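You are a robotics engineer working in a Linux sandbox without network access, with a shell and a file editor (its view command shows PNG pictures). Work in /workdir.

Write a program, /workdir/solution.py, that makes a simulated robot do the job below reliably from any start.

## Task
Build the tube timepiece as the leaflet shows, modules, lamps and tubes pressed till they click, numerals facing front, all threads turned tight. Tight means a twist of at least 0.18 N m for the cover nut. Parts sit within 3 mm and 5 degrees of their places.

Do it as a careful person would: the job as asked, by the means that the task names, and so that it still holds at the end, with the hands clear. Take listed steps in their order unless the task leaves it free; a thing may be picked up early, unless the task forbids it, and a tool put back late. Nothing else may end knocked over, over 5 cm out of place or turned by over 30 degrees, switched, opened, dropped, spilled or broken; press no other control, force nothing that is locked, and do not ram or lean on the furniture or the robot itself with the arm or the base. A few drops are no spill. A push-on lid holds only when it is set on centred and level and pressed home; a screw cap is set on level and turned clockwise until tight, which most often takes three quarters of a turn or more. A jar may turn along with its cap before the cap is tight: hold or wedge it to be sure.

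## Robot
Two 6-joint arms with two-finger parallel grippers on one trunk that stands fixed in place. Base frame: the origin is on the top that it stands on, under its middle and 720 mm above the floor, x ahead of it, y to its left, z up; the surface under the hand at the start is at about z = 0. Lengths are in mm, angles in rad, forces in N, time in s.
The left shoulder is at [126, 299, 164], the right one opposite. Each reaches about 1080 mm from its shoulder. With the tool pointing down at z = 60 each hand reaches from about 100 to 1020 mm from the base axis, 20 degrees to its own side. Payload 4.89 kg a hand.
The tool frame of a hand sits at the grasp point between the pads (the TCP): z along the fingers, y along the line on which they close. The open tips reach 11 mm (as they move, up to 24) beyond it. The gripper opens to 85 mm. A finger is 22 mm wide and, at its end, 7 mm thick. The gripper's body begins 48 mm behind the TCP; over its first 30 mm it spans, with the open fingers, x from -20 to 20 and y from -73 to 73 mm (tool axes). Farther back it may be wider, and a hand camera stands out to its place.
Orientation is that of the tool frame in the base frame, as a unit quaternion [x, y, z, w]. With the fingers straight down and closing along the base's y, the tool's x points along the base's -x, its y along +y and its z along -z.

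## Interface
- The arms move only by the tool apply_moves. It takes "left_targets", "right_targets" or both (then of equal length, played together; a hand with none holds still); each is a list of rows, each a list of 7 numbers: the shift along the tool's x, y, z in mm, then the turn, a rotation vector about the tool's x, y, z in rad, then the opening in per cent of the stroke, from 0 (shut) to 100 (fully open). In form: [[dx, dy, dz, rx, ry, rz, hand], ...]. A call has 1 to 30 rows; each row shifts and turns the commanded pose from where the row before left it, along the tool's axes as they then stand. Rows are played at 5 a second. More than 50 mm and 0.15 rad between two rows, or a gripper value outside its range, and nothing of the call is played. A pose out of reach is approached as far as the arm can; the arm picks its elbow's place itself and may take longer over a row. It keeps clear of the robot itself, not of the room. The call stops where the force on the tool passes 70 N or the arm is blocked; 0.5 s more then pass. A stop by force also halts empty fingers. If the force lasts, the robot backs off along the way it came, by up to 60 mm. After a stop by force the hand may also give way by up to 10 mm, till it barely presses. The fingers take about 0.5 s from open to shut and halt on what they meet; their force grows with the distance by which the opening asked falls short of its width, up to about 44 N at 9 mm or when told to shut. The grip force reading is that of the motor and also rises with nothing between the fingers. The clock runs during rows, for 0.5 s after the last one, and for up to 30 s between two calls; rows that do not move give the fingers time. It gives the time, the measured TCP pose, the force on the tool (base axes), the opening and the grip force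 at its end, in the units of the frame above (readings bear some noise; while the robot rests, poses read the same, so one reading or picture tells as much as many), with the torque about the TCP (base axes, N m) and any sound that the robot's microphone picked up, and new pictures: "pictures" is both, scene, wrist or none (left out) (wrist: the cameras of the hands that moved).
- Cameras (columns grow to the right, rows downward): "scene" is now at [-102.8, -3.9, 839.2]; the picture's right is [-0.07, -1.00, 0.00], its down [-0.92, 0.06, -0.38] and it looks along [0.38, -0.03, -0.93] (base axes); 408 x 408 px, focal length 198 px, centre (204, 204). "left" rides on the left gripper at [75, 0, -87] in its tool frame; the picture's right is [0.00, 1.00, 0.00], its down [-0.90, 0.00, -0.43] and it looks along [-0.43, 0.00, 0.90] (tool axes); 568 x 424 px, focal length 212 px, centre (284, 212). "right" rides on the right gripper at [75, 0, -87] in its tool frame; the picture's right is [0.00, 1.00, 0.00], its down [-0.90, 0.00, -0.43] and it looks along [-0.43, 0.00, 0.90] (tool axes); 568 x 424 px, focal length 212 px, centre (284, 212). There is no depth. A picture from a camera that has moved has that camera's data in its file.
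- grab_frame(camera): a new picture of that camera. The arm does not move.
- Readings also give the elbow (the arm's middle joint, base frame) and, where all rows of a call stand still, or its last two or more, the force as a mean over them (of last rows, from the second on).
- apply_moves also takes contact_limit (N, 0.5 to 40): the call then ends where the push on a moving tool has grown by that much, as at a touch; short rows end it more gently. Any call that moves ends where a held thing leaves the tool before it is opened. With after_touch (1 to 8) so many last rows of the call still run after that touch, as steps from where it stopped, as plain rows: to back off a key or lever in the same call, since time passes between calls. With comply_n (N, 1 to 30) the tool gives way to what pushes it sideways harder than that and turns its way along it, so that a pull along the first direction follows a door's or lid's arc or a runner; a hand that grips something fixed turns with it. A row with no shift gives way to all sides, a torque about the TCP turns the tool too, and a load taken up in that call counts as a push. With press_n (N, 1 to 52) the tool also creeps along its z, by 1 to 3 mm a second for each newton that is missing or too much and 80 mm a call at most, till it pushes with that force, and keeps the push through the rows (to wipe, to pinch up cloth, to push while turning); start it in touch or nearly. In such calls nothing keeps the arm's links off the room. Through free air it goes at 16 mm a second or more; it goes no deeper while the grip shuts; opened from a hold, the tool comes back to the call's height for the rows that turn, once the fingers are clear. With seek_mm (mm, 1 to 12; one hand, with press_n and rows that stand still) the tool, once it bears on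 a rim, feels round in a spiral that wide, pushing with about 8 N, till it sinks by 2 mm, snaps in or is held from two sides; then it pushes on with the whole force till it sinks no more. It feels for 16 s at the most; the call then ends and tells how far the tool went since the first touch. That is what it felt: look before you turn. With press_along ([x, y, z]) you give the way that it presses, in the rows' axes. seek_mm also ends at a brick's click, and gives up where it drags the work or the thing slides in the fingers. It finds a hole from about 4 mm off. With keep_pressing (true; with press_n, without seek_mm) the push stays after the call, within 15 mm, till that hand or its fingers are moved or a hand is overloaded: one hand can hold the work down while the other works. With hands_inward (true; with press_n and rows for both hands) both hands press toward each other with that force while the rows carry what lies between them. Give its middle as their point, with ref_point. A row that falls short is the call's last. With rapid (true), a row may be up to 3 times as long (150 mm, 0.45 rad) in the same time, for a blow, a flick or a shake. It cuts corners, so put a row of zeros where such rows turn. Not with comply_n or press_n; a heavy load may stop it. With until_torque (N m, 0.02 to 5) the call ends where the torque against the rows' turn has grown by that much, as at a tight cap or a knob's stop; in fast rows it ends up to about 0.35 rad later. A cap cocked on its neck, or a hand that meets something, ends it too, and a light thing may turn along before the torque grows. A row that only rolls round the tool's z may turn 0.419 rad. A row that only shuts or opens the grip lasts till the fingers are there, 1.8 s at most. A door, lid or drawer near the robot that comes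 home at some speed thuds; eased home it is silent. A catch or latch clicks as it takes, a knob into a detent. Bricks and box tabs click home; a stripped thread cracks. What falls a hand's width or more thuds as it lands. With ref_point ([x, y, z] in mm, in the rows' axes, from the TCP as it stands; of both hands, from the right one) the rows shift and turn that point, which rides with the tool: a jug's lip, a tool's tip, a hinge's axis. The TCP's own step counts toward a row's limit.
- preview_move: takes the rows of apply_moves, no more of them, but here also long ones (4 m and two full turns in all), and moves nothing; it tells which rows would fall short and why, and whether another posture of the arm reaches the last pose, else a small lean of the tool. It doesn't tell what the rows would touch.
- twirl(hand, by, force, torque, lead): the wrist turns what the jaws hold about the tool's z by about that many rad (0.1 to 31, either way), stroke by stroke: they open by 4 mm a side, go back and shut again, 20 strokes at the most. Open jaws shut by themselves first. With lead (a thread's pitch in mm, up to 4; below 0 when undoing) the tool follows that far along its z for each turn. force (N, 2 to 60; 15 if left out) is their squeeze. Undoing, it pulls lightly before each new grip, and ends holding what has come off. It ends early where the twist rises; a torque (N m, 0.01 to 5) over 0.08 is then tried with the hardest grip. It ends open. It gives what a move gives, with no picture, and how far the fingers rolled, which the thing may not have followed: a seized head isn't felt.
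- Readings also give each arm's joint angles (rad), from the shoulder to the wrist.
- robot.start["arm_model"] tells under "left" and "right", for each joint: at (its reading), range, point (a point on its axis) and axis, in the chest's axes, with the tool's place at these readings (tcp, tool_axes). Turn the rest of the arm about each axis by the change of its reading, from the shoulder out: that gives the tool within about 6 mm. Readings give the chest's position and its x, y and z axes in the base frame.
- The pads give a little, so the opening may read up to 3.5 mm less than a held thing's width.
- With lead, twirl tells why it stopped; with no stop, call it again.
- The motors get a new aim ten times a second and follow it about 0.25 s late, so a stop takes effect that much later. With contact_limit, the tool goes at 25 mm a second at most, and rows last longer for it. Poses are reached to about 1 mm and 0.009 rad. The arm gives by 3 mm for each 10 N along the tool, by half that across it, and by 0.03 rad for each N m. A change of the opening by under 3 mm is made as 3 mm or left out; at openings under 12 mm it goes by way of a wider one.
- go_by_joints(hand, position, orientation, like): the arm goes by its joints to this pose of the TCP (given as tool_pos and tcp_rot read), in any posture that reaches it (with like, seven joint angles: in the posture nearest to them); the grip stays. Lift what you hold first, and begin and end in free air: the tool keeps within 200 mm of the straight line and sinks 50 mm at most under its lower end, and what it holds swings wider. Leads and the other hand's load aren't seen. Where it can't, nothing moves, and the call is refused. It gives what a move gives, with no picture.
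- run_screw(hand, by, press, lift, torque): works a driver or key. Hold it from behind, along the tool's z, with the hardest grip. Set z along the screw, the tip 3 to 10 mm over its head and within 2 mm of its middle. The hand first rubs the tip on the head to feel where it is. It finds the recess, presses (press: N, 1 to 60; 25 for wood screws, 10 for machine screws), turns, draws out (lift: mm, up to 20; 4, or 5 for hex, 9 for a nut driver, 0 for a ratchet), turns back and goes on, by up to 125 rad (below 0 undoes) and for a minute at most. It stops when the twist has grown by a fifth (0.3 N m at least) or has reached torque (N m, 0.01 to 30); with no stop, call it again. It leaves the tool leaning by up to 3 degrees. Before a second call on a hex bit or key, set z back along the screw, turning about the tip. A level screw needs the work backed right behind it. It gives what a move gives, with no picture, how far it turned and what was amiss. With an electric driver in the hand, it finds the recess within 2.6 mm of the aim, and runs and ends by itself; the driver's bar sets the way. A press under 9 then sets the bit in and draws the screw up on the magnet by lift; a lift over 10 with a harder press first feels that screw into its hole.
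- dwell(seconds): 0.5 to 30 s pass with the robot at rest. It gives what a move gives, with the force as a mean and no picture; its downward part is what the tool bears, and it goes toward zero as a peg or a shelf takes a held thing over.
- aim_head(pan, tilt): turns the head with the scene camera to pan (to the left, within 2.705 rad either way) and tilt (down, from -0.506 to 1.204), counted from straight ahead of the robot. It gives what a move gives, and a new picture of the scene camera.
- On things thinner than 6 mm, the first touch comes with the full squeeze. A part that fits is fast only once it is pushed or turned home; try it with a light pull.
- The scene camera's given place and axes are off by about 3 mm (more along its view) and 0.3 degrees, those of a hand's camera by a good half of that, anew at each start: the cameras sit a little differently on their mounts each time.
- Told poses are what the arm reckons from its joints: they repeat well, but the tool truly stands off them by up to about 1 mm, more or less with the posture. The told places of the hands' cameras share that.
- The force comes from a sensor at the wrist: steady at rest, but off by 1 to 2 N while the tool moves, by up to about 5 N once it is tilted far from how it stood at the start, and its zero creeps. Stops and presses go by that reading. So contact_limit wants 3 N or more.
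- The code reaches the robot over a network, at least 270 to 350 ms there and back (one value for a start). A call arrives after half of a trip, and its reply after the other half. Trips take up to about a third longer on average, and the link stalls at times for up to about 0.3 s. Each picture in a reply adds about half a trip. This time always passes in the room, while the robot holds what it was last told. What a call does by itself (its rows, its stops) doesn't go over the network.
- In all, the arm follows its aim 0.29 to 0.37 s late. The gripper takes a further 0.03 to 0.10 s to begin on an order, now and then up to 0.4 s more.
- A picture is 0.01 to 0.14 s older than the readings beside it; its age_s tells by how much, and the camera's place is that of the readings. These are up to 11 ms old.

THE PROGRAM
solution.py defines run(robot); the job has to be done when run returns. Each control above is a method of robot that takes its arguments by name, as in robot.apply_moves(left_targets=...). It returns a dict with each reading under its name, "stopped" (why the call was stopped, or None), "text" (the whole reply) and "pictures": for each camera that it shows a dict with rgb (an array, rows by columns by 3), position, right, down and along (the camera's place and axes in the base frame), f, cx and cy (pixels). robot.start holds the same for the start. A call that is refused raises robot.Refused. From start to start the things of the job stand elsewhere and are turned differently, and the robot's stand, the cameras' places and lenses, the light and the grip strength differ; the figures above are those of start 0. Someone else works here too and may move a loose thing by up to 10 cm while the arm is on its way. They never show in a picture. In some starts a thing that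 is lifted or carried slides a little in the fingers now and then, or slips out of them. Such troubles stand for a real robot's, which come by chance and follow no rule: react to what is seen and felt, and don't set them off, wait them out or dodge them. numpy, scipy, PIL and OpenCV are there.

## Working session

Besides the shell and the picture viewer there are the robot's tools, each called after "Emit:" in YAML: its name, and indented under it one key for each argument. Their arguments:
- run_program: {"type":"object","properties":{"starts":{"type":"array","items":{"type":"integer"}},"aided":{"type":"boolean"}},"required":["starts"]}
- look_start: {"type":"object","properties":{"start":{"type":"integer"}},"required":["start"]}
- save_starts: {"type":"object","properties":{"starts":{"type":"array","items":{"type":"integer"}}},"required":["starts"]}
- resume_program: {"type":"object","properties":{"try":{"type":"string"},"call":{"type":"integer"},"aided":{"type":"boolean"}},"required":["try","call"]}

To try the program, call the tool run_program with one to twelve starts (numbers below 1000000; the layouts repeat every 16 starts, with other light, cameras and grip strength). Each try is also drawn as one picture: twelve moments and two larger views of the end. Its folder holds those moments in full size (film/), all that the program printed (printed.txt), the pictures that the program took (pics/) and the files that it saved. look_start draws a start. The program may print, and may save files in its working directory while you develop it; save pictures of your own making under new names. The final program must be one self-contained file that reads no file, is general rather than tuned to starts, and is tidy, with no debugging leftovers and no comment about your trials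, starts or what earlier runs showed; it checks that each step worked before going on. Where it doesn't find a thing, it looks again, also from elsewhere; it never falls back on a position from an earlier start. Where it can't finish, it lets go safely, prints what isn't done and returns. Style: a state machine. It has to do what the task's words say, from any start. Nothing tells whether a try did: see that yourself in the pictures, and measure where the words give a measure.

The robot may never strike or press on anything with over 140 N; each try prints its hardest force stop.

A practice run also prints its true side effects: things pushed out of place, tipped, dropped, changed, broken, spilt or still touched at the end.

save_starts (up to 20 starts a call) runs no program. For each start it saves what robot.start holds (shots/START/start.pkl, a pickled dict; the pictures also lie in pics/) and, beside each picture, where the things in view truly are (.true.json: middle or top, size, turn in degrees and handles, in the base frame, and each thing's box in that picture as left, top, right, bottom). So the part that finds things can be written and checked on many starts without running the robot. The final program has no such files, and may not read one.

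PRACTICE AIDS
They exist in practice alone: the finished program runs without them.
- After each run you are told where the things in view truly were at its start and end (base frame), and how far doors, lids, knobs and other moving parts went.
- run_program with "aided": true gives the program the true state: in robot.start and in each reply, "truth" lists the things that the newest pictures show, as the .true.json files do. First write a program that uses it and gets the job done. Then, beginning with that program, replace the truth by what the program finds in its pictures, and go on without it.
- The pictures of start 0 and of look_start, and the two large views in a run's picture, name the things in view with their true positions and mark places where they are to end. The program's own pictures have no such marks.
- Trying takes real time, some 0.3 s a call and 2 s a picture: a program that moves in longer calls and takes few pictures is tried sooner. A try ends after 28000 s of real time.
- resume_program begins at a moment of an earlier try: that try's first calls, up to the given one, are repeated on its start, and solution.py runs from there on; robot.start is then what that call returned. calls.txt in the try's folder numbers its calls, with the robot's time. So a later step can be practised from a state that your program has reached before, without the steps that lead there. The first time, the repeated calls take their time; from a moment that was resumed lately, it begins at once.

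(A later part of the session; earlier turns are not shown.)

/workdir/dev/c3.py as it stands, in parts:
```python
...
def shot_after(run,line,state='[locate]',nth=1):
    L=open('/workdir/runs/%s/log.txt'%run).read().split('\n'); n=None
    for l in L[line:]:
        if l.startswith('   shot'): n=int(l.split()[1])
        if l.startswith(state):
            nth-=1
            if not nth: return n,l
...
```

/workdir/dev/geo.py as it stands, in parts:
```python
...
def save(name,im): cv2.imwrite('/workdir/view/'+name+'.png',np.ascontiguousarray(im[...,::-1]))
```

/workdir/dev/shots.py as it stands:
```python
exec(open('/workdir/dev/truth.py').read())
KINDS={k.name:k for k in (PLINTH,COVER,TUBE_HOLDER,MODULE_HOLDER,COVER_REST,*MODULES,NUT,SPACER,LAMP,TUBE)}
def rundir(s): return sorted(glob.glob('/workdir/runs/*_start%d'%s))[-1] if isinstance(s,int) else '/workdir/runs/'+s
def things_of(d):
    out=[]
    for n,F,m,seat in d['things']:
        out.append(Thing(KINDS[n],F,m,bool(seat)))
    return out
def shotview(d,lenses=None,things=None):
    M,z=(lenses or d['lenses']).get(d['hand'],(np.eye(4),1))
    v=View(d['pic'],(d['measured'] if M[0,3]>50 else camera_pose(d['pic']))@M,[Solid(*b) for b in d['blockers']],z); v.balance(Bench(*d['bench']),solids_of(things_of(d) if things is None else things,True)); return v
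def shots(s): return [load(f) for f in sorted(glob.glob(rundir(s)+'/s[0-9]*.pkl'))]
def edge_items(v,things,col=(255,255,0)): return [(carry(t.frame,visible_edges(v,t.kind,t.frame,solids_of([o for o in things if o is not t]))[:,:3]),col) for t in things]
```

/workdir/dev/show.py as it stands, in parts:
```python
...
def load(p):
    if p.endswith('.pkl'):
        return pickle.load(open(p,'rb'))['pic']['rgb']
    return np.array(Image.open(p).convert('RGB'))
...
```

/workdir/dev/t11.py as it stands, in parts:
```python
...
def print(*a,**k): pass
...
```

```bash
cd /workdir; cat src/i_chart.py src/j_cell.py
```

```text
class Chart:
    """What is known of the bench and of the things on it."""

    def __init__(self, bench):
        self.bench, self.things, self.floor = bench, [], TALLEST
        self.load = self.held = None

    def all_of(self, kind):
        return [thing for thing in self.things if thing.kind is kind]

    def loose(self, *kinds):
        return [thing for thing in self.apart_from() if thing.kind in kinds and not thing.seated]

    def apart_from(self, *things):
        return [thing for thing in self.things if thing not in things and thing is not self.load]

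    @property
    def plinth(self):
        return self.all_of(PLINTH)[0]

    @property
    def load_points(self):
        """Points that fill the part in hand, in the tool's frame; None if the hand is empty."""
        return carry(self.held, self.load.kind.points) if self.load else None

    def searches(self, views, *without):
        return [Search(view, self.bench, self.apart_from(*without)) for view in views]

    def judge(self, views, thing, free=False):
        return judge(self.searches(views, thing), thing.kind, thing.frame, solids_of(self.apart_from(thing)), free)

    def measure(self, host, view, afresh=False):
        """Brings the plinth or the holder, with all that sits on it, to where a view shows it, if it shows well.

        Afresh it is looked for all over the view. Else the holder goes by its holes, as shadows blur its outline.
        """
        solids = solids_of([thing for thing in self.things if thing is not host], glass=True)
        frame = upright(*host.frame[:2, 3], 0, yaw_of(host.frame))
        frame, share = (find_again(view, self.bench, host.kind, frame, solids) if afresh
                        else home_in([view], PLINTH if host.kind is PLINTH else HOLDER_HOLES, frame, LEVEL, solids))
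        print('      host %.2f'%share,(frame-host.frame)[:3,3],'%.1f'%wrap(yaw_of(frame)-yaw_of(host.frame)),'afresh'*afresh)  #D
        if share > SURE:
            change, host.touched = frame @ inverse(host.frame), False
            for thing in self.things:
                if thing is host or thing.seated and host.kind is PLINTH:
                    thing.frame = change @ thing.frame

    def free_slots(self, kind, *without):
        """The places in the holder in which no part of this kind is known to stand."""
        slots = [holder.frame @ pose(slot) for holder in self.all_of(TUBE_HOLDER) for slot in SLOTS[kind]]
        parts = [thing for thing in self.apart_from(*without) if thing.kind is kind]
        return [slot for slot in slots if all(distance(slot, part.frame) > 20 for part in parts)]

    def best_of(self, views, kind, frames, free=False):
        """The thing that comes of the rough pose that fits best, each also tried further along its length.

        One that is free to tilt has to rest on something.
        """
        def merit(thing):
            points = carry(thing.frame, kind.points)
            gap = np.minimum(Clutter(solids).distances(points), points[:, 2]).min()
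            return thing.merit * (not free or abs(gap) < 5 and lean_of(thing.frame) < 100)

        searches, solids = self.searches(views), solids_of(self.apart_from())
        best = max((judge(searches, kind, frame, solids, free) for frame in frames), key=merit)
        others = [judge(searches, kind, best.frame @ pose(x * X), solids, free) for x in (-26, -13, -5, 5, 13, 26)]
        best = max(best, *others, key=merit)
        return replace(best, merit=merit(best))

    def find_cover(self, views):
        """The cover: level on its rest or on the bench, or else aslant on whatever it has fallen on."""
        searches = self.searches(views)
        slabs = [find_slab(searches, COVER, self.bench, level) for level in (REST_TOP, 0)]
        cover = self.best_of(views, COVER, [slab.frame for slab in slabs])
        if cover.merit < 0.62 and max(slab.merit for slab in slabs) > 0.2:
            slabs += [find_slab(searches, COVER, self.bench, level) for level in (24, 40)]
            tilts = [turn(Y, pitch) for pitch in (0, 9, -9, 18, -18)] + [turn(X, roll) for roll in (25, -25, 50, -50, 80, -80)]
            frames = [slab.frame @ tilt for slab in slabs for tilt in tilts]
            cover = max(cover, self.best_of(views, COVER, frames, free=True), key=lambda thing: thing.merit)
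        print('      cover %.2f'%cover.merit,cover.middle.round(),'y%.0f t%.0f'%(yaw_of(cover.frame),lean_of(cover.frame)))  #D
        return [cover] if cover.merit > 0.52 else []

    def find_tube_holder(self, views):
        """The holder and its tubes. Each place counts as filled until a closer look shows otherwise."""
        rough = find_slab(self.searches(views), TUBE_HOLDER, self.bench).frame
        full = self.best_of(views, FULL_HOLDER, [rough, spun(rough, 180)])
        tubes = [Thing(TUBE, full.frame @ pose(slot)) for slot in SLOTS[TUBE]]
        return [replace(full, kind=TUBE_HOLDER), *tubes] if full.merit > SURE else []

    def find_module_holder(self, views):
        """The holder, from the modules that stand in it, or else from its own colour."""
        holders = [self.judge(views, Thing(MODULE_HOLDER, thing.frame @ inverse(pose(SLOTS[thing.kind][0]))))
                   for thing in self.loose(*MODULES) if abs(thing.frame[2, 3] - SUNK) < 1 and lean_of(thing.frame) < 5]
        if holders:
            return [max(holders, key=lambda holder: holder.merit)]
        holder = self.best_of(views, MODULE_HOLDER, [find_slab(self.searches(views), MODULE_HOLDER, self.bench).frame])
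        return [holder] if holder.merit > 0.55 else []

    def find(self, views, kind, near=None, within_mm=np.inf):
        """Things of a kind that the views show and that are not on the chart.

        Tubes are looked for outside of their holder only near a given place.
        """
        if kind is COVER:
            return self.find_cover(views)
        if kind is TUBE:
            tubes = [self.judge(views, Thing(TUBE, slot)) for slot in self.free_slots(TUBE)]
            tubes = [tube for tube in tubes if tube.merit > SURE]
            if tubes or near is None:
                return tubes
        return find_parts(views, self.bench, self.apart_from(), kind, near, within_mm)

    def revise(self, views):
        """Forgets the loose parts that the views show to be gone, and notes the missing things that they show."""
        for thing in self.loose(*KIT):
            if max(sight_of(view, thing, solids_of(self.apart_from(thing))) for view in views) > 0.5:
                if self.judge(views, thing).merit < FAINT:
                    print(f'the {thing.kind.name} is no longer where it was')
                    self.things.remove(thing)
        if not self.all_of(TUBE_HOLDER):
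            self.things += self.find_tube_holder(views)
        for kind in (COVER, TUBE, *MODULES, NUT, LAMP, SPACER):
            missing = KIT[kind] - len(self.all_of(kind))
            for thing in self.find(views, kind)[:missing] if missing else ():
                self.note(thing)

    def note(self, thing):
        """Puts a part on the chart, and with the cover its rest."""
        self.things.append(thing)
        if thing.kind is COVER and abs(thing.frame[2, 3] - REST_TOP) < 1 and not self.all_of(COVER_REST):
            self.things.append(Thing(COVER_REST, shifted(thing.frame, -REST_TOP * Z)))


# ---------------------------------------------------------------- the robot at its bench

NEAR, WIDE = 170.0, 330.0


@dataclass
class Shot:
    """A picture of a hand's camera, with how the robot stood."""
    hand: str
    picture: dict
    tool: np.ndarray
    blockers: list


class Cell:
    """The robot, with what it has learnt of its cameras and of the bench."""

    def __init__(self, robot):
        self.robot, self.chart = robot, None
        self.arms = {hand: Arm(robot, hand) for hand in HANDS}
        self.lenses = {hand: self.told_lens(hand) for hand in HANDS}
        self.arm, self.parked, self.shunned = self.arms[HANDS[0]], set(), []

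    @property
    def joints(self):
        return {hand: arm.joints for hand, arm in self.arms.items()}

    def told_lens(self, hand):
        """A hand camera's pose in the tool's frame and its zoom, before calibration."""
        return inverse(told_pose(self.robot.start, hand)) @ camera_pose(self.robot.start['pictures'][hand]), 1.0

    def planner(self, hand, *without):
        other = PARKED if self.parked else self.arms[HANDS[hand == 'right']].joints
        solids = solids_of(self.chart.apart_from(*without), glass=True)
        shunned = [joints for whose, joints in self.shunned if whose == hand and joints is not None]
        return Planner(hand, other, self.chart.bench, solids, self.chart.floor, shunned)

    def way(self, arm, stops, load=None, *without):
        """A free way to the first of the stops, such that the robot itself accepts it and the further stops.

        Postures at which this fails are shunned from then on.
        """
        for _ in range(5):
            planner = self.planner(arm.hand, *without)
            escape = planner.escape(arm.aim, arm.opening, load)
            path = planner.route([arm.aim, *escape][-1], stops[0], arm.opening, load)
            balk = stops[0] if path is None else arm.balks_at(escape + path, stops[1:])
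            if balk is None:
                return escape + path
            print('      balk',arm.hand,'no route' if path is None else 'refused',balk[:3,3],joints_for(arm.hand,balk),np.round(planner.room(balk,arm.opening,load)))  #D
            self.shunned.append((arm.hand, joints_for(arm.hand, balk, slack=0.3)))
            if any(distance(balk, stop) + angle_between(balk, stop) < 15 for stop in stops):
                break
        raise Blocked(f'no free way for the {arm.hand} arm')

    def travel(self, arm, *stops):
        """Goes to the first of the stops; with a part in hand, at half the speed."""
        path = self.way(arm, stops, self.chart.load_points)
        if self.chart.load:
            path = [tool for start, goal in zip([arm.aim, *path], path) for tool in straight(start, goal, 23.5, 8.1)]
        arm.follow(path)

    def park(self, hand):
        if hand not in self.parked:
            try:
                self.travel(self.arms[hand], forward(hand, PARKED)[0])
            except Blocked:
                raise Trouble(f'the {hand} arm cannot stand up') from None
            self.parked.add(hand)

    def go(self, hand, tool, *beyond):
        """Takes this hand to a pose through free air, with the other arm parked, if it can go on from there."""
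        self.park(HANDS[hand == 'right'])
        self.arm = self.arms[hand]
        self.parked.discard(hand)
        self.travel(self.arm, on_grid(tool), *beyond)
        self.arm.settle(on_grid(tool))

    def overview(self, pan):
        picture = self.robot.aim_head(pan=pan, tilt=1.15)['pictures']['scene']
        return View(picture, camera_pose(picture), robot_solids(self.joints))

    def shoot(self):
        arm = self.arm
        arm.rest(pictures='wrist')
        if self.chart.load:
            self.chart.load.frame = arm.measured @ self.chart.held
        fingers = [solid.moved(arm.measured) for solid in hand_solids(arm.gap)]
        return Shot(arm.hand, arm.reply['pictures'][arm.hand], arm.measured,
                    robot_solids(self.joints, arm.hand) + fingers)

    def view(self, shot):
        mount, zoom = self.lenses[shot.hand]
        view = View(shot.picture, shot.tool @ mount, shot.blockers, zoom)
        view.balance(self.chart.bench, solids_of(self.chart.things, glass=True))
        return view

    def vantages(self, hands, target, reach, slant, dislike):
        """Free poses from which a hand's camera sees the target, the most fitting first."""
        options = []
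        for hand, azimuth, lean, stretch in itertools.product(hands, range(0, 360, 15), (0, 12, -12, 24, -20, 36),
                                                              (1, 1.2, 1.5)):
            aside = np.clip(slant + lean, 12, 27)
            tool = turn(Z, azimuth) @ DOWN @ turn(Y, aside - slant - lean)
            ray = reach * stretch * carry(turn(Y, -aside), Z)
            tool = shifted(tool, target - carry(tool, CAMERA + ray))
            q = joints_for(hand, tool)
            if q is not None:
                effort = 5 * np.abs(q - self.arms[hand].joints).max() + 15 * (hand in self.parked)
                options.append((abs(lean) + 60 * (stretch - 1) + effort + dislike(carry(tool, CAMERA)), hand, tool))
        planners = {hand: self.planner(hand) for hand in hands}
        for _, hand, tool in sorted(options, key=lambda option: option[0]):
            own, things = planners[hand].room(tool, self.arms[hand].opening, self.chart.load_points)
            if own > 10 and things > 18 and planners[hand].sees(tool, target):
                yield hand, tool

    def look_at(self, target, reach=NEAR, slant=20, earlier=(), side=None, hands=HANDS):
        """A picture of the target, or None. It is taken slant degrees from overhead, from a given side if
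        there is one, and else from another direction than the earlier cameras."""
        def dislike(eye):
            ways = [(other - target) / np.linalg.norm(other - target) for other in (eye, *earlier)]
            if side is not None:
                return abs(wrap(np.degrees(np.arctan2(ways[0][1], ways[0][0])) - side))
            return sum(3 * max(40 - np.degrees(np.arccos(min(ways[0] @ way, 1))), 0) for way in ways[1:])

        hands = [self.arm.hand] if self.chart.load else hands
        for hand, tool in itertools.islice(self.vantages(hands, np.array(target, float), reach, slant, dislike), 3):
            try:
                self.go(hand, tool)
                return self.shoot()
            except Trouble as trouble:
                print(f'{trouble}; trying another place to look from')
        return None

    def calibrate(self, hand):
        """Learns how a hand's camera sits on its mount from several pictures of the plinth."""
        plinth, shots, places = self.chart.plinth, [], []
        for place, reach, slant in ((0, 300, 10), (-50, NEAR, 30), (50, NEAR, 30), (0, 210, 35)):
            eyes = [shot.picture['position'] for shot in shots]
            if shot := self.look_at(carry(plinth.frame, (place, 0, BOARD)), reach, slant, eyes, hands=[hand]):
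                plinth.touched = True
                self.chart.measure(plinth, self.view(shot), afresh=True)
                if not plinth.touched:
                    shots.append(shot)
                    places.append(plinth.frame[:2, 3])
        if len(shots) < 3:
            raise Trouble(f'the {hand} camera gets no view of the plinth')
        self.fit_lens(hand, shots, places)
        return shots

    def fit_lens(self, hand, shots, places):
        """Shifts the camera so that the places at which it sees the plinth agree, then fits it to all the edges."""
        plinth, (mount, zoom) = self.chart.plinth, self.lenses[hand]
        terms = np.vstack([np.hstack([np.eye(2), -shot.tool[:2, :2]]) for shot in shots] + [0.3 * np.eye(4)[2:]])
        x, y, *shift = np.linalg.lstsq(terms, np.append(places, (0, 0)), rcond=None)[0]
        mount, zoom = self.lenses[hand] = shifted(mount, (*shift, 0)), zoom
        plinth.frame = upright(x, y, 0, yaw_of(plinth.frame))
        for reaches in ((6, 4, 3), (3, 2, 1.25)):
            sights = [(view, visible_edges(view, PLINTH, plinth.frame),
                       lambda p, camera=view.frame: np.diag([1 + p[9] / 100, 1 + p[9] / 100, 1, 1])
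                       @ inverse(camera @ nudge(p)) @ plinth.frame @ upright(p[6], p[7], 0, p[8]))
                      for view in map(self.view, shots)]
            p, share, _ = register(sights, (2, 2, 3.5, 0.25, 0.25, 0.25, 3, 3, 1, 0.3), reaches)
            mount, zoom = self.lenses[hand] = mount @ nudge(p), zoom * (1 + p[9] / 100)
            plinth.frame = plinth.frame @ upright(p[6], p[7], 0, p[8])
        print(hand, 'lens', mount[:3, 3]-CAMERA, np.degrees(Rotation.from_matrix((inverse(self.told_lens(hand)[0])@mount)[:3, :3]).as_rotvec()), '%.4f %.2f'%(zoom, share), plinth.frame[:2,3],'%.2f'%yaw_of(plinth.frame))  #D
        if share < 0.4:
            self.lenses[hand] = self.told_lens(hand)
            raise Trouble(f'the pictures of the {hand} camera do not agree')
```

```bash
cd /workdir; cat src/c_space.py; cat dev/x_cdrop.py dev/x_sets.py; cat dev/t10.py
```

```text
def tip_reach(opening):
    """How far the fingertips stand beyond the tool's origin at this opening."""
    return np.sqrt(57.5 ** 2 - (opening / 2 - 5.5) ** 2) - 33


def lattice(*axes):
    return np.stack(np.meshgrid(*axes, indexing='ij'), axis=-1).reshape(-1, len(axes)).astype(float)


FINGER = np.vstack([lattice((-11, -4, 4, 11), (0, 7.5), (0, -7, -14)),
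                    lattice((-11, -4, 4, 11), (0, 7, 14), (-20, -29, -38)),
                    lattice((-19, -10, 0, 10, 19), (0, 10, 20, 31), (-46, -58))])


def finger_points(opening):
    finger = FINGER + (0, opening / 2, tip_reach(opening))
    return np.vstack([finger, finger * (1, -1, 1)])


# ---------------------------------------------------------------- the bench and what stands on it

@dataclass
class Solid:
    """A box or, with a radius, a cylinder. Bores are round holes through it: place along x and radius."""
    frame: np.ndarray
    half: tuple
    radius: float = 0.0
    colour: str = 'any'
    bores: tuple = ()
    edged: bool = True

    def moved(self, frame):
        return replace(self, frame=frame @ self.frame)

    def points(self):
        spans = [np.linspace(-h, h, max(2, int(h / 6) + 2)) for h in self.half]
        points = lattice(*spans)
        if self.radius:
            points[:, :2] *= self.radius / np.maximum(np.hypot(*points[:, :2].T), self.radius)[:, None]
        return carry(self.frame, points)

    def corners(self):
        return carry(self.frame, (DRUM if self.radius else CUBE) * self.half)


CUBE = lattice((1, -1), (1, -1), (1, -1))
DRUM = np.array([(np.cos(angle), np.sin(angle), z) for z in (1, -1) for angle in np.arange(16) * np.pi / 8])


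def block(x, y, length, width, bottom, top, colour='any', **more):
    return Solid(pose((x, y, (bottom + top) / 2)), (length / 2, width / 2, (top - bottom) / 2), 0, colour, **more)


def cylinder(x, y, radius, bottom, top, colour='any', **more):
    return Solid(pose((x, y, (bottom + top) / 2)), (radius, radius, (top - bottom) / 2), radius, colour, **more)


class Clutter:
    """Distances from points to a set of solids."""

    def __init__(self, solids, hollow=False):
        solids = list(solids) or [block(0, 0, 1, 1, -100, -99)]
        frames = np.array([inverse(solid.frame) for solid in solids])
        self.axes, self.offsets = frames[:, :3, :3].transpose(0, 2, 1), frames[:, None, :3, 3]
        self.radii = np.array([solid.radius for solid in solids])[:, None]
        self.half = np.array([solid.half for solid in solids])[:, None]
        self.bores = [(index, *bore) for index, solid in enumerate(solids) for bore in solid.bores] if hollow else []

    def distances(self, points):
        local = points @ self.axes + self.offsets
        beyond = np.abs(local) - self.half
        x, y = beyond[..., 0] + self.radii, beyond[..., 1] + self.radii
        side = np.hypot(np.maximum(x, 0), np.maximum(y, 0)) + np.minimum(np.maximum(x, y), 0) - self.radii
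        for index, place, radius in self.bores:
            side[index] = np.maximum(side[index], radius - np.hypot(local[index, :, 0] - place, local[index, :, 1]))
        z = beyond[..., 2]
        return (np.hypot(np.maximum(side, 0), np.maximum(z, 0)) + np.minimum(np.maximum(side, z), 0)).min(0)


MAT_DEPTH, MAT_LENGTH = 218, 900


@dataclass
class Bench:
    """The bench, told by the far and left edges of the kit's mat. Leaflets stand behind the mat."""
    far: float
    left: float

    def clearance(self, points, radii):
        x, y, z = (points + np.outer(radii, (1, 1, -1))).T
        lean = 5 + 0.5 * np.maximum(points[:, 2] - radii / 4, 0)
        beside_leaflet = np.abs(points[:, 1] - self.left + 520) > 170 - radii
        behind = np.maximum(self.far + np.where(beside_leaflet, np.minimum(lean, 40), lean) - x, z - 275)
        over_neighbour = np.minimum(np.minimum(z - 230, self.far - 50 - x), self.left + 230 - y)
        return min(behind.min(), np.maximum(self.left + 135 - y, over_neighbour).min())

    def holds(self, points, margin=0):
        """Which points lie over the part of the bench that belongs to this kit."""
        x, y = points[..., 0], points[..., 1]
        return ((x > -40 - margin) & (x < self.far + 15 + margin)
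                & (y > self.left - MAT_LENGTH - 130 - margin) & (y < self.left + 120 + margin))

    def on_mat(self, points):
        return ((np.abs(points[..., 0] - self.far + MAT_DEPTH / 2) < MAT_DEPTH / 2)
                & (np.abs(points[..., 1] - self.left + MAT_LENGTH / 2) < MAT_LENGTH / 2))


class Planner:
    """Tells whether a pose is free for one arm and finds ways between poses, keeping off the shunned postures."""
    LOW_LINKS = LINK_OF >= list(LINKS).index('wrist1')
    BULK = LOW_LINKS & (LINK_OF != list(LINKS).index('pads'))
    CHANCE = np.random.default_rng(0)

    def __init__(self, hand, other_joints, bench, solids, floor=0.0, shunned=()):
        self.hand, self.bench, self.clutter, self.floor = hand, bench, Clutter(solids), floor
        self.shunned = np.reshape(shunned, (-1, 6))
        self.others = forward(HANDS[hand == 'right'], other_joints)[1]

    def room(self, tool, opening, load=None):
        """The arm's room from the robot itself, and the hand's room from everything else."""
        q = joints_for(self.hand, tool)
        if q is None:
            return -99.0, -99.0
        spheres = forward(self.hand, q)[1]
        own = min(self_clearance(spheres, self.others), *(160 * np.linalg.norm(self.shunned - q, axis=1) - 30),
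                  *(150 * np.minimum(q - JOINT_LOW, JOINT_HIGH - q)))
        if own < -20:
            return own, -99.0
        points = carry(tool, finger_points(opening) if load is None else np.vstack([finger_points(opening), load]))
        radii = np.concatenate([RADII[self.BULK] + 8, np.zeros(len(points))])
        near = np.vstack([spheres[self.BULK], points])
        things = (np.minimum(self.clutter.distances(near), near[:, 2] - self.floor) - radii).min()
        walls = min(self.bench.clearance(spheres, RADII), self.bench.clearance(points, np.zeros(len(points))))
        return own, min(things, walls)

    def sees(self, tool, target):
        """Whether the line from the hand's camera to the target is clear of the robot and of tall things."""
        ray = np.linspace(target, carry(tool, CAMERA), 30)[1:]
        spheres = forward(self.hand, joints_for(self.hand, tool))[1]
        behind = LINK_OF < list(LINKS).index('wrist1')
        robot = np.vstack([np.column_stack([spheres, RADII])[behind], np.column_stack([self.others, RADII]), MAST])
        return (gaps(ray, robot[:, :3]) - robot[:, 3]).min() > 14 and self.clutter.distances(ray[3:]).min() > 4

    def sweep(self, start, goal):
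        """Poses along the straight way through joint space; near the bench at evenly changing height."""
        first, last = joints_for(self.hand, start), joints_for(self.hand, goal)
        count = max(2, int(distance(start, goal) / 46), int(angle_between(start, goal) / 8))
        while True:
            path = [forward(self.hand, q)[0] for q in np.linspace(first, last, count)]
            if max(start[2, 3], goal[2, 3]) < 400:
                for tool, height in zip(path, np.linspace(start[2, 3], goal[2, 3], count)):
                    tool[2, 3] = height
            if all(distance(a, b) < 46 and angle_between(a, b) < 8 for a, b in zip(path, path[1:])):
                return path
            count += 1 + count // 8

    def route(self, start, goal, opening, load=None):
        """A free path of poses from start to goal, as low and as direct as may be, or None."""
        ends = [(end, self.room(end, opening, load)) for end in (start, goal)]

        def free(tool):
            wanted = np.min([np.add(room, -1 + max(distance(tool, end) - 25, 0) / 3) for end, room in ends], axis=0)
            return np.all(np.array(self.room(tool, opening, load)) >= np.clip(wanted, (-15, -20), (12, 14)))

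        def leg(a, b):
            if not (free(a) and free(b)):
                return None
            path = self.sweep(a, b)
            halves = [straight(p, q, 23)[0] for p, q in zip(path, path[1:])]
            if not all(free(tool) for tool in path[::4] + path + halves):
                return None
            jumps = np.diff([joints_for(self.hand, tool) for tool in path], axis=0)
            return [*path[1:], b] if np.abs(jumps).max() < 0.45 else None

        def raised(tool, height):
            return shifted(tool, max(height - tool[2, 3], 0) * Z)

        for height in (0, 110, 135, 160, 200, 330):
            stops = [start, raised(start, height), raised(goal, height), goal]
            legs = [leg(a, b) for a, b in zip(stops, stops[1:]) if not np.allclose(a, b)]
            if all(legs):
                return sum(legs, [])
        return self.explore(start, goal, leg, [raised(end, 170) for end in (start, goal)])

    def escape(self, start, opening, load=None):
        """The shortest straight way from a cramped pose to a free one on which the room never shrinks."""
        own, things = self.room(start, opening, load)
        if min(own, things) < (14 if start[2, 3] > 220 else 0):
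            for step in sorted(lattice(range(-320, 81, 40), range(-320, 321, 40), (40, 80, 120)), key=np.linalg.norm):
                if np.all(np.greater(self.room(shifted(start, step), opening, load), (15, max(15, -things / 3)))):
                    path = straight(start, shifted(start, step), 25)
                    rooms = [min(*self.room(tool, opening, load), 15) for tool in [start, *path]]
                    if np.all(rooms > np.maximum.accumulate(rooms) - 3):
                        return path
        return []

    def explore(self, start, goal, leg, stops):
        """Grows ways from both ends through ever more distant stops until two of them meet."""
        first, last = joints_for(self.hand, start), joints_for(self.hand, goal)
        if first is None or last is None:
            return None
        chance, sides = self.CHANCE, ([[start]], [[goal]])
        for spread in np.linspace(0.2, 1.2, 250):
            q = first + chance.random() * (last - first) + spread * chance.normal(size=6) * (1, .6, .7, .5, .3, .5)
            stop = stops.pop() if stops else forward(self.hand, np.clip(q, JOINT_LOW + 0.1, JOINT_HIGH - 0.1))[0]
            ways = []
            for side in sides:
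                near = sorted(side, key=lambda way: 10 * len(way) + distance(way[-1], stop))[:4]
                ways.append(next((way + path for way in near if (path := leg(way[-1], stop))), None))
                if ways[-1]:
                    side.append(ways[-1])
            if all(ways):
                return ways[0][1:] + ways[1][-2::-1]
        return None

_drops={}; _rng=[None]
_travel=Cell.travel
def travel(self,arm,*stops):
    b=_builder[0]; c=self.chart; key=len(b.open)
    if not(c and c.load and len(stops)>1 and b.seat is not None and _drops.get(key,0)<DROPS.get(c.load.kind,0)): return _travel(self,arm,*stops)
    path=self.way(arm,stops,c.load_points)
    path=[tool for start, goal in zip([arm.aim, *path], path) for tool in straight(start, goal, 23.5, 8.1)]
    if len(path)<4: return arm.follow(path)
    _drops[key]=_drops.get(key,0)+1; k=int(_rng[0].integers(int(LATE*len(path)),len(path)))
    path=path+[path[-1]]*3
    if k>24: arm.play(path[:k-20]); path=path[k-20:]; k=20
    rows=arm.rows(path[:k+3])
    for r in rows[arm.hand+'_targets'][k:]: r[6]=min((b.grasp.pinch.width+14)/0.85,100)
    arm.reply=arm.robot.apply_moves(**rows); arm.aim=path[k+2]; arm.grip(0); b.patience=PATIENCE; b.failed=[]
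    raise Trouble('DROP %s at %s'%(c.load.kind.name,path[k+1][:3,3].round()))
Cell.travel=travel
_attempt=Builder.attempt
def attempt(self,state,otherwise=None):
    if _rng[0] is None:
        _rng[0]=np.random.default_rng(int(self.cell.robot.start['pictures']['scene']['rgb'].sum()))
        self.open=SETS[int(_rng[0].integers(len(SETS)))][:]; print('OPEN',self.open)
    r=_attempt(self,state,otherwise)
    if otherwise and self.patience<60 and self.open:
        print('GIVEUP',self.kind.name)
        for s in (self.carry_away,self.put_down): _attempt(self,s)
        self.open.pop(0); self.patience=PATIENCE; self.failed=[]; self.thing=self.thing if self.thing in self.chart.things else self.chart.plinth
        return self.choose
    return r
Builder.attempt=attempt
_shoot2=Cell.shoot; _seen=[None]
def shoot2(self):
    s=_shoot2(self); b=_builder[0]
    if _truth[0] and b.open and not self.chart.load and not self.chart.floor:
        T=[(t['centre'],t['yaw'],t['tilt']) for t in _truth[0] if t['name']==_names[b.kind] and all(np.linalg.norm(t['centre']-u.middle)>6 for u in self.chart.all_of(b.kind))]
        if T and T!=_seen[0]: print('      UNCHARTED',b.kind.name,T); _seen[0]=T
    return s
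Cell.shoot=shoot2
SETS=[[0,1,2,3,4,5]]; DROPS={COVER:4}; LATE=0.35
exec(open('/workdir/dev/c3.py').read())
import time
for ns in ((48,49),(50,),(46,47)):
    ds=[load('/workdir/runs/058_start119/s%03d.pkl'%n) for n in ns]
    c=Chart(Bench(*ds[0]['bench'])); c.things=[t for t in things_of(ds[0]) if t.kind is not COVER]; t0=time.time()
    r=c.find_cover([shotview(d) for d in ds]); print(ns,'%.1f s'%(time.time()-t0))
    if r and len(ns)>1:
        b=Builder.__new__(Builder); b.cell=Cell.__new__(Cell); b.cell.chart=c; c.floor=0; c.things+=r; b.thing=r[0]; b.open=list(range(5,16)); b.failed=[]
        b.cell.parked={'left'}; b.cell.shunned=[]; b.cell.arm=Arm.__new__(Arm); b.cell.arm.hand='right'; t0=time.time()
        s=b.plan(); s=s() if s.__name__!='fetch' else s; G=b.grasp; print(s.__name__,G.hand,G.pinch,G.cost,G.seat[:3,3],lean_of(G.seat),'%.1f s'%(time.time()-t0))
```

```bash
cd /workdir; python3 dev/dsum.py 059 | cut -c1-190 | head -90; ls runs | tail -14
```

```text
== 059_start1
   L202 cover: 305,-2,26,14,11 S loc(t11.81) take
   L221 cover: 265,5,27,-20,17 S loc(t17.73) take
   L240 cover: 262,38,2,-53,0 S loc(t0.78) take !fingers_did_not_close_ loc(t0.79) take
   L274 cover: S loc(t0.81) take CHECK
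== 059_start2
   L237 cover: 238,245,2,-31,0 S loc(t1.77) S loc(t6.59) take !fingers_did_not_close_ loc(t0.72) take !fingers_did_not_close_ loc(t0.75) R !no_way_to_take_cover loc(t0.68) !cover_is_not_as_i
== 059_start3
   L206 cover: 281,126,31,62,15 S loc(t15.79) take
   L229 cover: 287,142,2,113,0 S loc(t0.64) R !no_way_to_take_cover loc(t0.77) R !no_way_to_take_cover loc(t0.64) R !no_way_to_take_cover loc(t1.79) R !no_way_to_take_cover loc(t0.73) R !no_
== 059_start4
   L189 cover: 283,-8,25,12,13 S loc(t13.82) take
   L208 cover: 249,-4,32,-44,13 S loc(t14.80) take
   L227 cover: 208,-5,40,46,12 S loc(t11.83) take
   L246 cover: 192,0,47,55,17 S loc(t17.72) take down loc(t0.76) take CHECK
== 059_start5
   L202 cover: 295,-44,4,10,1 S loc(t0.68) take
   L221 cover: 162,-129,45,9,18 S loc(t20.75) R !no_way_to_take_cover loc(t19.75) R !no_way_to_take_cover loc(t19.76) R !no_way_to_take_cover loc(t19.75) R !no_way_to_take_cover loc(t18.78) 
== 059_start6
   L215 cover: 260,50,31,-24,12 S loc(t10.60) take
   L236 cover: 204,52,45,36,17 S loc(t17.78) R !no_way_to_take_cover loc(t17.78) R !no_way_to_take_cover loc(t17.79) R !no_way_to_take_cover loc(t17.79) R !no_way_to_take_cover loc(t17.77) R
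== 059_start7
   L190 cover: 305,62,9,-49,3 S loc(t0.65) take
   L209 cover: 227,30,44,-140,16 S loc(t16.84) R take down loc(t16.84) S !no_cover_is_to_be_seen S !no_cover_is_to_be_seen S loc(t97.60) S loc(t35.55) S loc(t73.53) S loc(t66.70) S loc(t30.6
== 059_start8
   L225 cover: 257,28,24,-22,10 S loc(t10.78) take
   L244 cover: 208,40,30,56,15 S loc(t8.57) !cover_is_not_as_it_was S loc(t15.81) take
   L279 cover: 190,38,31,77,23 S loc(t24.67) S loc(t24.70) take
   L307 cover: 196,37,28,85,20 S loc(t20.74) take CHECK
== 059_start9
   L199 cover: 307,-30,2,-102,0 S loc(t0.65) take
   L219 cover: 259,-132,2,52,0 S loc(t0.72) take !fingers_did_not_close_ loc(t0.71) R !no_way_to_take_cover loc(t1.82) R !no_way_to_take_cover loc(t0.63) R !no_way_to_take_cover loc(t1.69) R
== 059_start10
   L341 cover: 302,316,27,-127,12 S loc(t12.80) take
   L363 cover: 206,252,43,69,12 S loc(t11.87) take
   L383 cover: 199,182,2,5,0 S loc(t0.76) R !no_way_to_take_cover loc(t0.75) R !no_way_to_take_cover loc(t0.75) R !no_way_to_take_cover loc(t0.75) R !no_way_to_take_cover loc(t0.76) R !no_wa
== 059_start11
   L222 cover: 285,110,26,3,11 S loc(t11.77) take
   L241 cover: 287,137,2,-90,0 S loc(t0.79) take
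   L260 cover: 258,148,2,-103,0 S loc(t0.66) R !no_way_to_take_cover loc(t0.68) R !no_way_to_take_cover loc(t0.66) R !no_way_to_take_cover loc(t0.70) R !no_way_to_take_cover loc(t0.64) R !no
== 059_start12
   L81 REAL: 335,-117,8,-87,35 S loc(t35.75) take CHECK loc(t1.81) take CHECK loc(t0.87) take CHECK loc(t0.90) take CHECK loc(t0.69) take
   L219 cover: 224,54,2,-83,0 S loc(t0.77) !cover_is_not_as_it_was S loc(t0.72) !cover_is_not_as_it_was S loc(t0.78) !cover_is_not_as_it_was S loc(t0.72) !cover_is_not_as_it_was S loc(t0.75)
058_start126
058_start128
059_start1
059_start10
059_start11
059_start12
059_start2
059_start3
059_start4
059_start5
059_start6
059_start7
059_start8
059_start9
```

```bash
cd /workdir; ls runs/059_start3 | head -8; ls runs/059_start3/film | head -20; cat dev/c3.py | head -70; cat dev/x_dbg.py
```

```text
calls.txt
film
film.png
log.txt
pics
printed.txt
raw.pkl
s000.pkl
00_0s.png
01_34s.png
02_82s.png
03_127s.png
04_192s.png
05_264s.png
06_367s.png
07_514s.png
08_730s.png
09_881s.png
10_1042s.png
11_1209s.png
exec(open('/workdir/dev/lib.py').read()); exec(open('/workdir/dev/shots.py').read())
def why(hand,tool):
    q=joints_for(hand,tool); S=forward(hand,q)[1]; O=forward(HANDS[hand=='right'],PARKED)[1]; N=list(LINKS)
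    g=np.where(MAY_MEET,gaps(S,S)-RADII[:,None]-RADII,999); i,j=np.unravel_index(g.argmin(),g.shape)
    h=gaps(S,O)-RADII[:,None]-RADII; k,l=np.unravel_index(h.argmin(),h.shape)
    m=gaps(S,MAST[:,:3])-RADII[:,None]-MAST[:,3]; a,b=np.unravel_index(m.argmin(),m.shape)
    return 'q %s self %.0f %s-%s other %.0f %s-%s mast %.0f %s-%d'%(q,g.min(),N[LINK_OF[i]],N[LINK_OF[j]],h.min(),N[LINK_OF[k]],N[LINK_OF[l]],m.min(),N[LINK_OF[a]],b)
import re
def shot_after(run,line,state='[locate]',nth=1):
    L=open('/workdir/runs/%s/log.txt'%run).read().split('\n'); n=None
    for l in L[line:]:
        if l.startswith('   shot'): n=int(l.split()[1])
        if l.startswith(state):
            nth-=1
            if not nth: return n,l
def pic_of(run,n,kind=None,w=90,k=3,at=None):
    d=load('/workdir/runs/%s/s%03d.pkl'%(run,n)); v=shotview(d); T=things_of(d)
    return draw(v,edge_items(v,[t for t in T if t.kind is kind]),k,around(v,at,w))


import pickle, time, traceback
np.set_printoptions(precision=2, suppress=True, linewidth=200)
import builtins
_log=open('log.txt','w')
def print(*a,**k): builtins.print(*a,file=_log,flush=True)
def pack(solids): return [(s.frame,s.half,s.radius) for s in solids]
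_shoot=Cell.shoot; _count=[0]; _last=[None]
def shoot(self):
    shot=_shoot(self); a=self.arm; c=self.chart
    pickle.dump(dict(hand=shot.hand,pic=shot.picture,blockers=pack(shot.blockers),aim=a.aim,measured=a.measured,truth=_truth[0],gap=a.gap,lenses=self.lenses,taken=_builder[0].taken,pinch=_builder[0].grasp and _builder[0].grasp.pinch.point,bench=(c.bench.far,c.bench.left),things=[(t.kind.name,t.frame,t.merit,t.seated) for t in c.things],load=c.load and c.things.index(c.load),held=c.held,t=a.reply['time_s']),open('s%03d.pkl'%_count[0],'wb'))
    print('   shot',_count[0],shot.hand,'t',a.reply['time_s'],a.aim[:3,3],'yaw %.0f lean %.0f'%(yaw_of(a.aim@DOWN),lean_of(a.aim@DOWN)),flush=True); _count[0]+=1
    if _truth[0] and c.load:
        F=a.measured@_builder[0].taken; mid=carry(F,c.load.kind.middle); name=_names[c.load.kind]
        T=sorted([t for t in _truth[0] if t['name']==name],key=lambda t:np.linalg.norm(t['centre']-mid))
        if T: t=T[0]; print('      TRUE',name,'off(tool)',((t['centre']-mid)@a.measured[:3,:3]).round(1),'dyaw %.0f'%wrap(t['yaw']-yaw_of(F)),'tilt %s/%.0f'%(t['tilt'],lean_of(F)))
        else: print('      TRUE none')
    return shot
Cell.shoot=shoot
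_states=open('states.pkl','wb'); _raw=open('raw.pkl','wb')
_KINDS={k.name:k for k in list(globals().values()) if isinstance(k,Kind)}
def _plain(o,memo):
    if isinstance(o,Kind): return ('#kind',o.name)
    if isinstance(o,Spy): return ('#robot',)
    if type(o).__name__ in ('Builder','Cell','Arm','Chart','Bench','Thing','Grasp','Pinch'):
        if id(o) in memo: return ('#ref',id(o))
        memo[id(o)]=1
        return ('#obj',id(o),type(o).__name__,{k:_plain(v,memo) for k,v in vars(o).items()})
    if isinstance(o,dict): return {k:_plain(v,memo) for k,v in o.items() if k not in('pictures','truth','text','arm_model')}
    if isinstance(o,(list,tuple)): return type(o)(_plain(v,memo) for v in o)
    return o
def _revive(o,memo,robot):
    if isinstance(o,tuple) and o and isinstance(o[0],str) and o[0][0]=='#':
        if o[0]=='#kind': return _KINDS[o[1]]
        if o[0]=='#robot': return robot
        if o[0]=='#ref': return memo[o[1]]
        r=memo[o[1]]=object.__new__(globals()[o[2]]); r.__dict__.update({k:_revive(v,memo,robot) for k,v in o[3].items()}); return r
    if isinstance(o,dict): return {k:_revive(v,memo,robot) for k,v in o.items()}
    if isinstance(o,(list,tuple)): return type(o)(_revive(v,memo,robot) for v in o)
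    return o
def _trace(name):
    f=getattr(Builder,name)
    def g(self):
        t0=time.process_time()
        pickle.dump((_calls[0],name,_plain(self,{})),_states); _states.flush()
        if 'STOP' in globals() and STOP(self,name): print('STOP'); self.open=[]; return None
        try: return f(self)
        finally:
            th=self.thing; x=''
            if name in('survey',): x='; '.join('%s %s y%.0f t%.0f m%.2f'%(t.kind.name[:8],t.frame[:3,3].round(),yaw_of(t.frame),lean_of(t.frame),t.merit) for t in self.chart.things)
            if name in('locate','read_tube'): x='%s %s y%.0f t%.0f m%.2f'%(th.kind.name,th.frame[:3,3],yaw_of(th.frame),lean_of(th.frame),th.merit)
            if name[:4]=='plan' and self.grasp and self.open: G=self.grasp; x='%s seat %s cost %.0f lean %.0f/%.0f open %.0f'%(G.hand,self.seat,G.cost,lean_of(th.frame@inverse(G.held)@DOWN),lean_of(self.place@inverse(G.held)@DOWN),G.opening)
            if name not in('choose','bring','align','set_in','release','press_home','fetch','face_front'): print('['+name+']','t',self.arm.reply['time_s'],'call',_calls[0],'cpu %.1f'%(time.process_time()-t0),x)
    g.__name__=name; setattr(Builder,name,g)
for _n in 'prepare survey choose search locate read_tube plan plan_detour plan_turn plan_rough plan_anew fetch take back_out bring align press_board set_down set_in press_home face_front screw release check recover review lay_aside stand_up'.split(): _trace(_n)
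_calls=[0]; _truth=[None]; _builder=[None]
_names={SUPPLY:'supply module',CONTROLLER:'controller module',TIMEKEEPER:'timekeeper module',SPACER:'cover spacer',COVER:'clock cover',NUT:'cover nut',LAMP:'dot lamp',TUBE:'digit tube'}
class Spy:
    def __init__(s,r): s.r=r; s.start=r.start; s.Refused=r.Refused
    def __getattr__(s,n):
        def f(**k):
            _calls[0]+=1
            try: rep=getattr(s.r,n)(**k); t=rep['text']
            except s.Refused as e:
                pickle.dump((_calls[0],n,k,{'text':'REFUSED %s'%e}),_raw); print('      ! REFUSED',n,_calls[0],e); raise
            pickle.dump((_calls[0],n,k,{a:b for a,b in rep.items() if a not in('pictures','truth')}),_raw); _raw.flush()
            if n!='preview_move' and (rep.get('stopped') and 'force on the tool changed' not in rep['stopped'] or 'heard' in t): print('      !',n,_calls[0],rep.get('stopped'),re.findall(r'heard: (.*)',t))
            if k.get('pictures') and rep.get('truth'): _truth[0]=rep['truth']['things'] if isinstance(rep['truth'],dict) and 'things' in rep['truth'] else rep['truth']
            return rep
        return f
def run(robot):
    if 'SNAP' not in globals(): _builder[0]=Builder(Spy(robot))
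    try:
        if 'SNAP' in globals():
            call,name,plain=pickle.loads(__import__('base64').b64decode(SNAP)); b=_builder[0]=_revive(plain,{},Spy(robot)); _calls[0]=call
            if 'patch' in globals(): name=patch(b) or name
            b.prepare,first=(lambda: (b.__dict__.pop('prepare'),getattr(b,name))[1]),None
        _builder[0].run()
    except Exception: print(traceback.format_exc()[-2500:]); builtins.print(traceback.format_exc()[-200:])
```

```bash
cd /workdir; cat > dev/t13.py <<'E'
exec(open('/workdir/dev/c3.py').read())
import sys
cases=[('059_start2',237),('059_start3',229),('059_start9',219),('059_start10',383),('059_start11',260),('059_start12',219),('059_start5',221),('059_start6',236),('059_start7',209)]
ims=[]
for run,line in cases:
    n,l=shot_after(run,line); print(run,n,l[:120])
    d=load('/workdir/runs/%s/s%03d.pkl'%(run,n)); 
    ims.append(cv2.resize(d['pic']['rgb'],(480,358)))
from PIL import Image
Image.fromarray(np.vstack([np.hstack(ims[i:i+3]) for i in (0,3,6)])).save('/workdir/view/a.png')
E
python3 dev/t13.py
```

```text
059_start2 56 [locate] t 705.4 call 350 cpu 14.5 cover [238.57 245.55  -1.76] y149 t1 m0.77
059_start3 57 [locate] t 706.3 call 348 cpu 3.9 cover [288.25 141.49   0.  ] y113 t0 m0.64
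059_start9 54 [locate] t 660.0 call 335 cpu 4.6 cover [ 258.37 -131.61    0.  ] y52 t0 m0.72
059_start10 122 [locate] t 1431.0 call 678 cpu 12.5 cover [199.16 181.83  -0.72] y5 t0 m0.76
059_start11 63 [locate] t 736.9 call 390 cpu 5.6 cover [258.15 147.74   0.  ] y77 t0 m0.66
059_start12 55 [locate] t 658.1 call 332 cpu 2.6 cover [223.39  53.4    0.  ] y97 t0 m0.77
059_start5 55 [locate] t 669.8 call 343 cpu 7.7 cover [ 161.86 -128.01   42.05] y9 t20 m0.75
059_start6 61 [locate] t 686.1 call 375 cpu 11.9 cover [204.11  51.7   42.02] y36 t17 m0.78
059_start7 53 [locate] t 676.4 call 332 cpu 8.9 cover [225.65  31.08  41.78] y40 t16 m0.84
```

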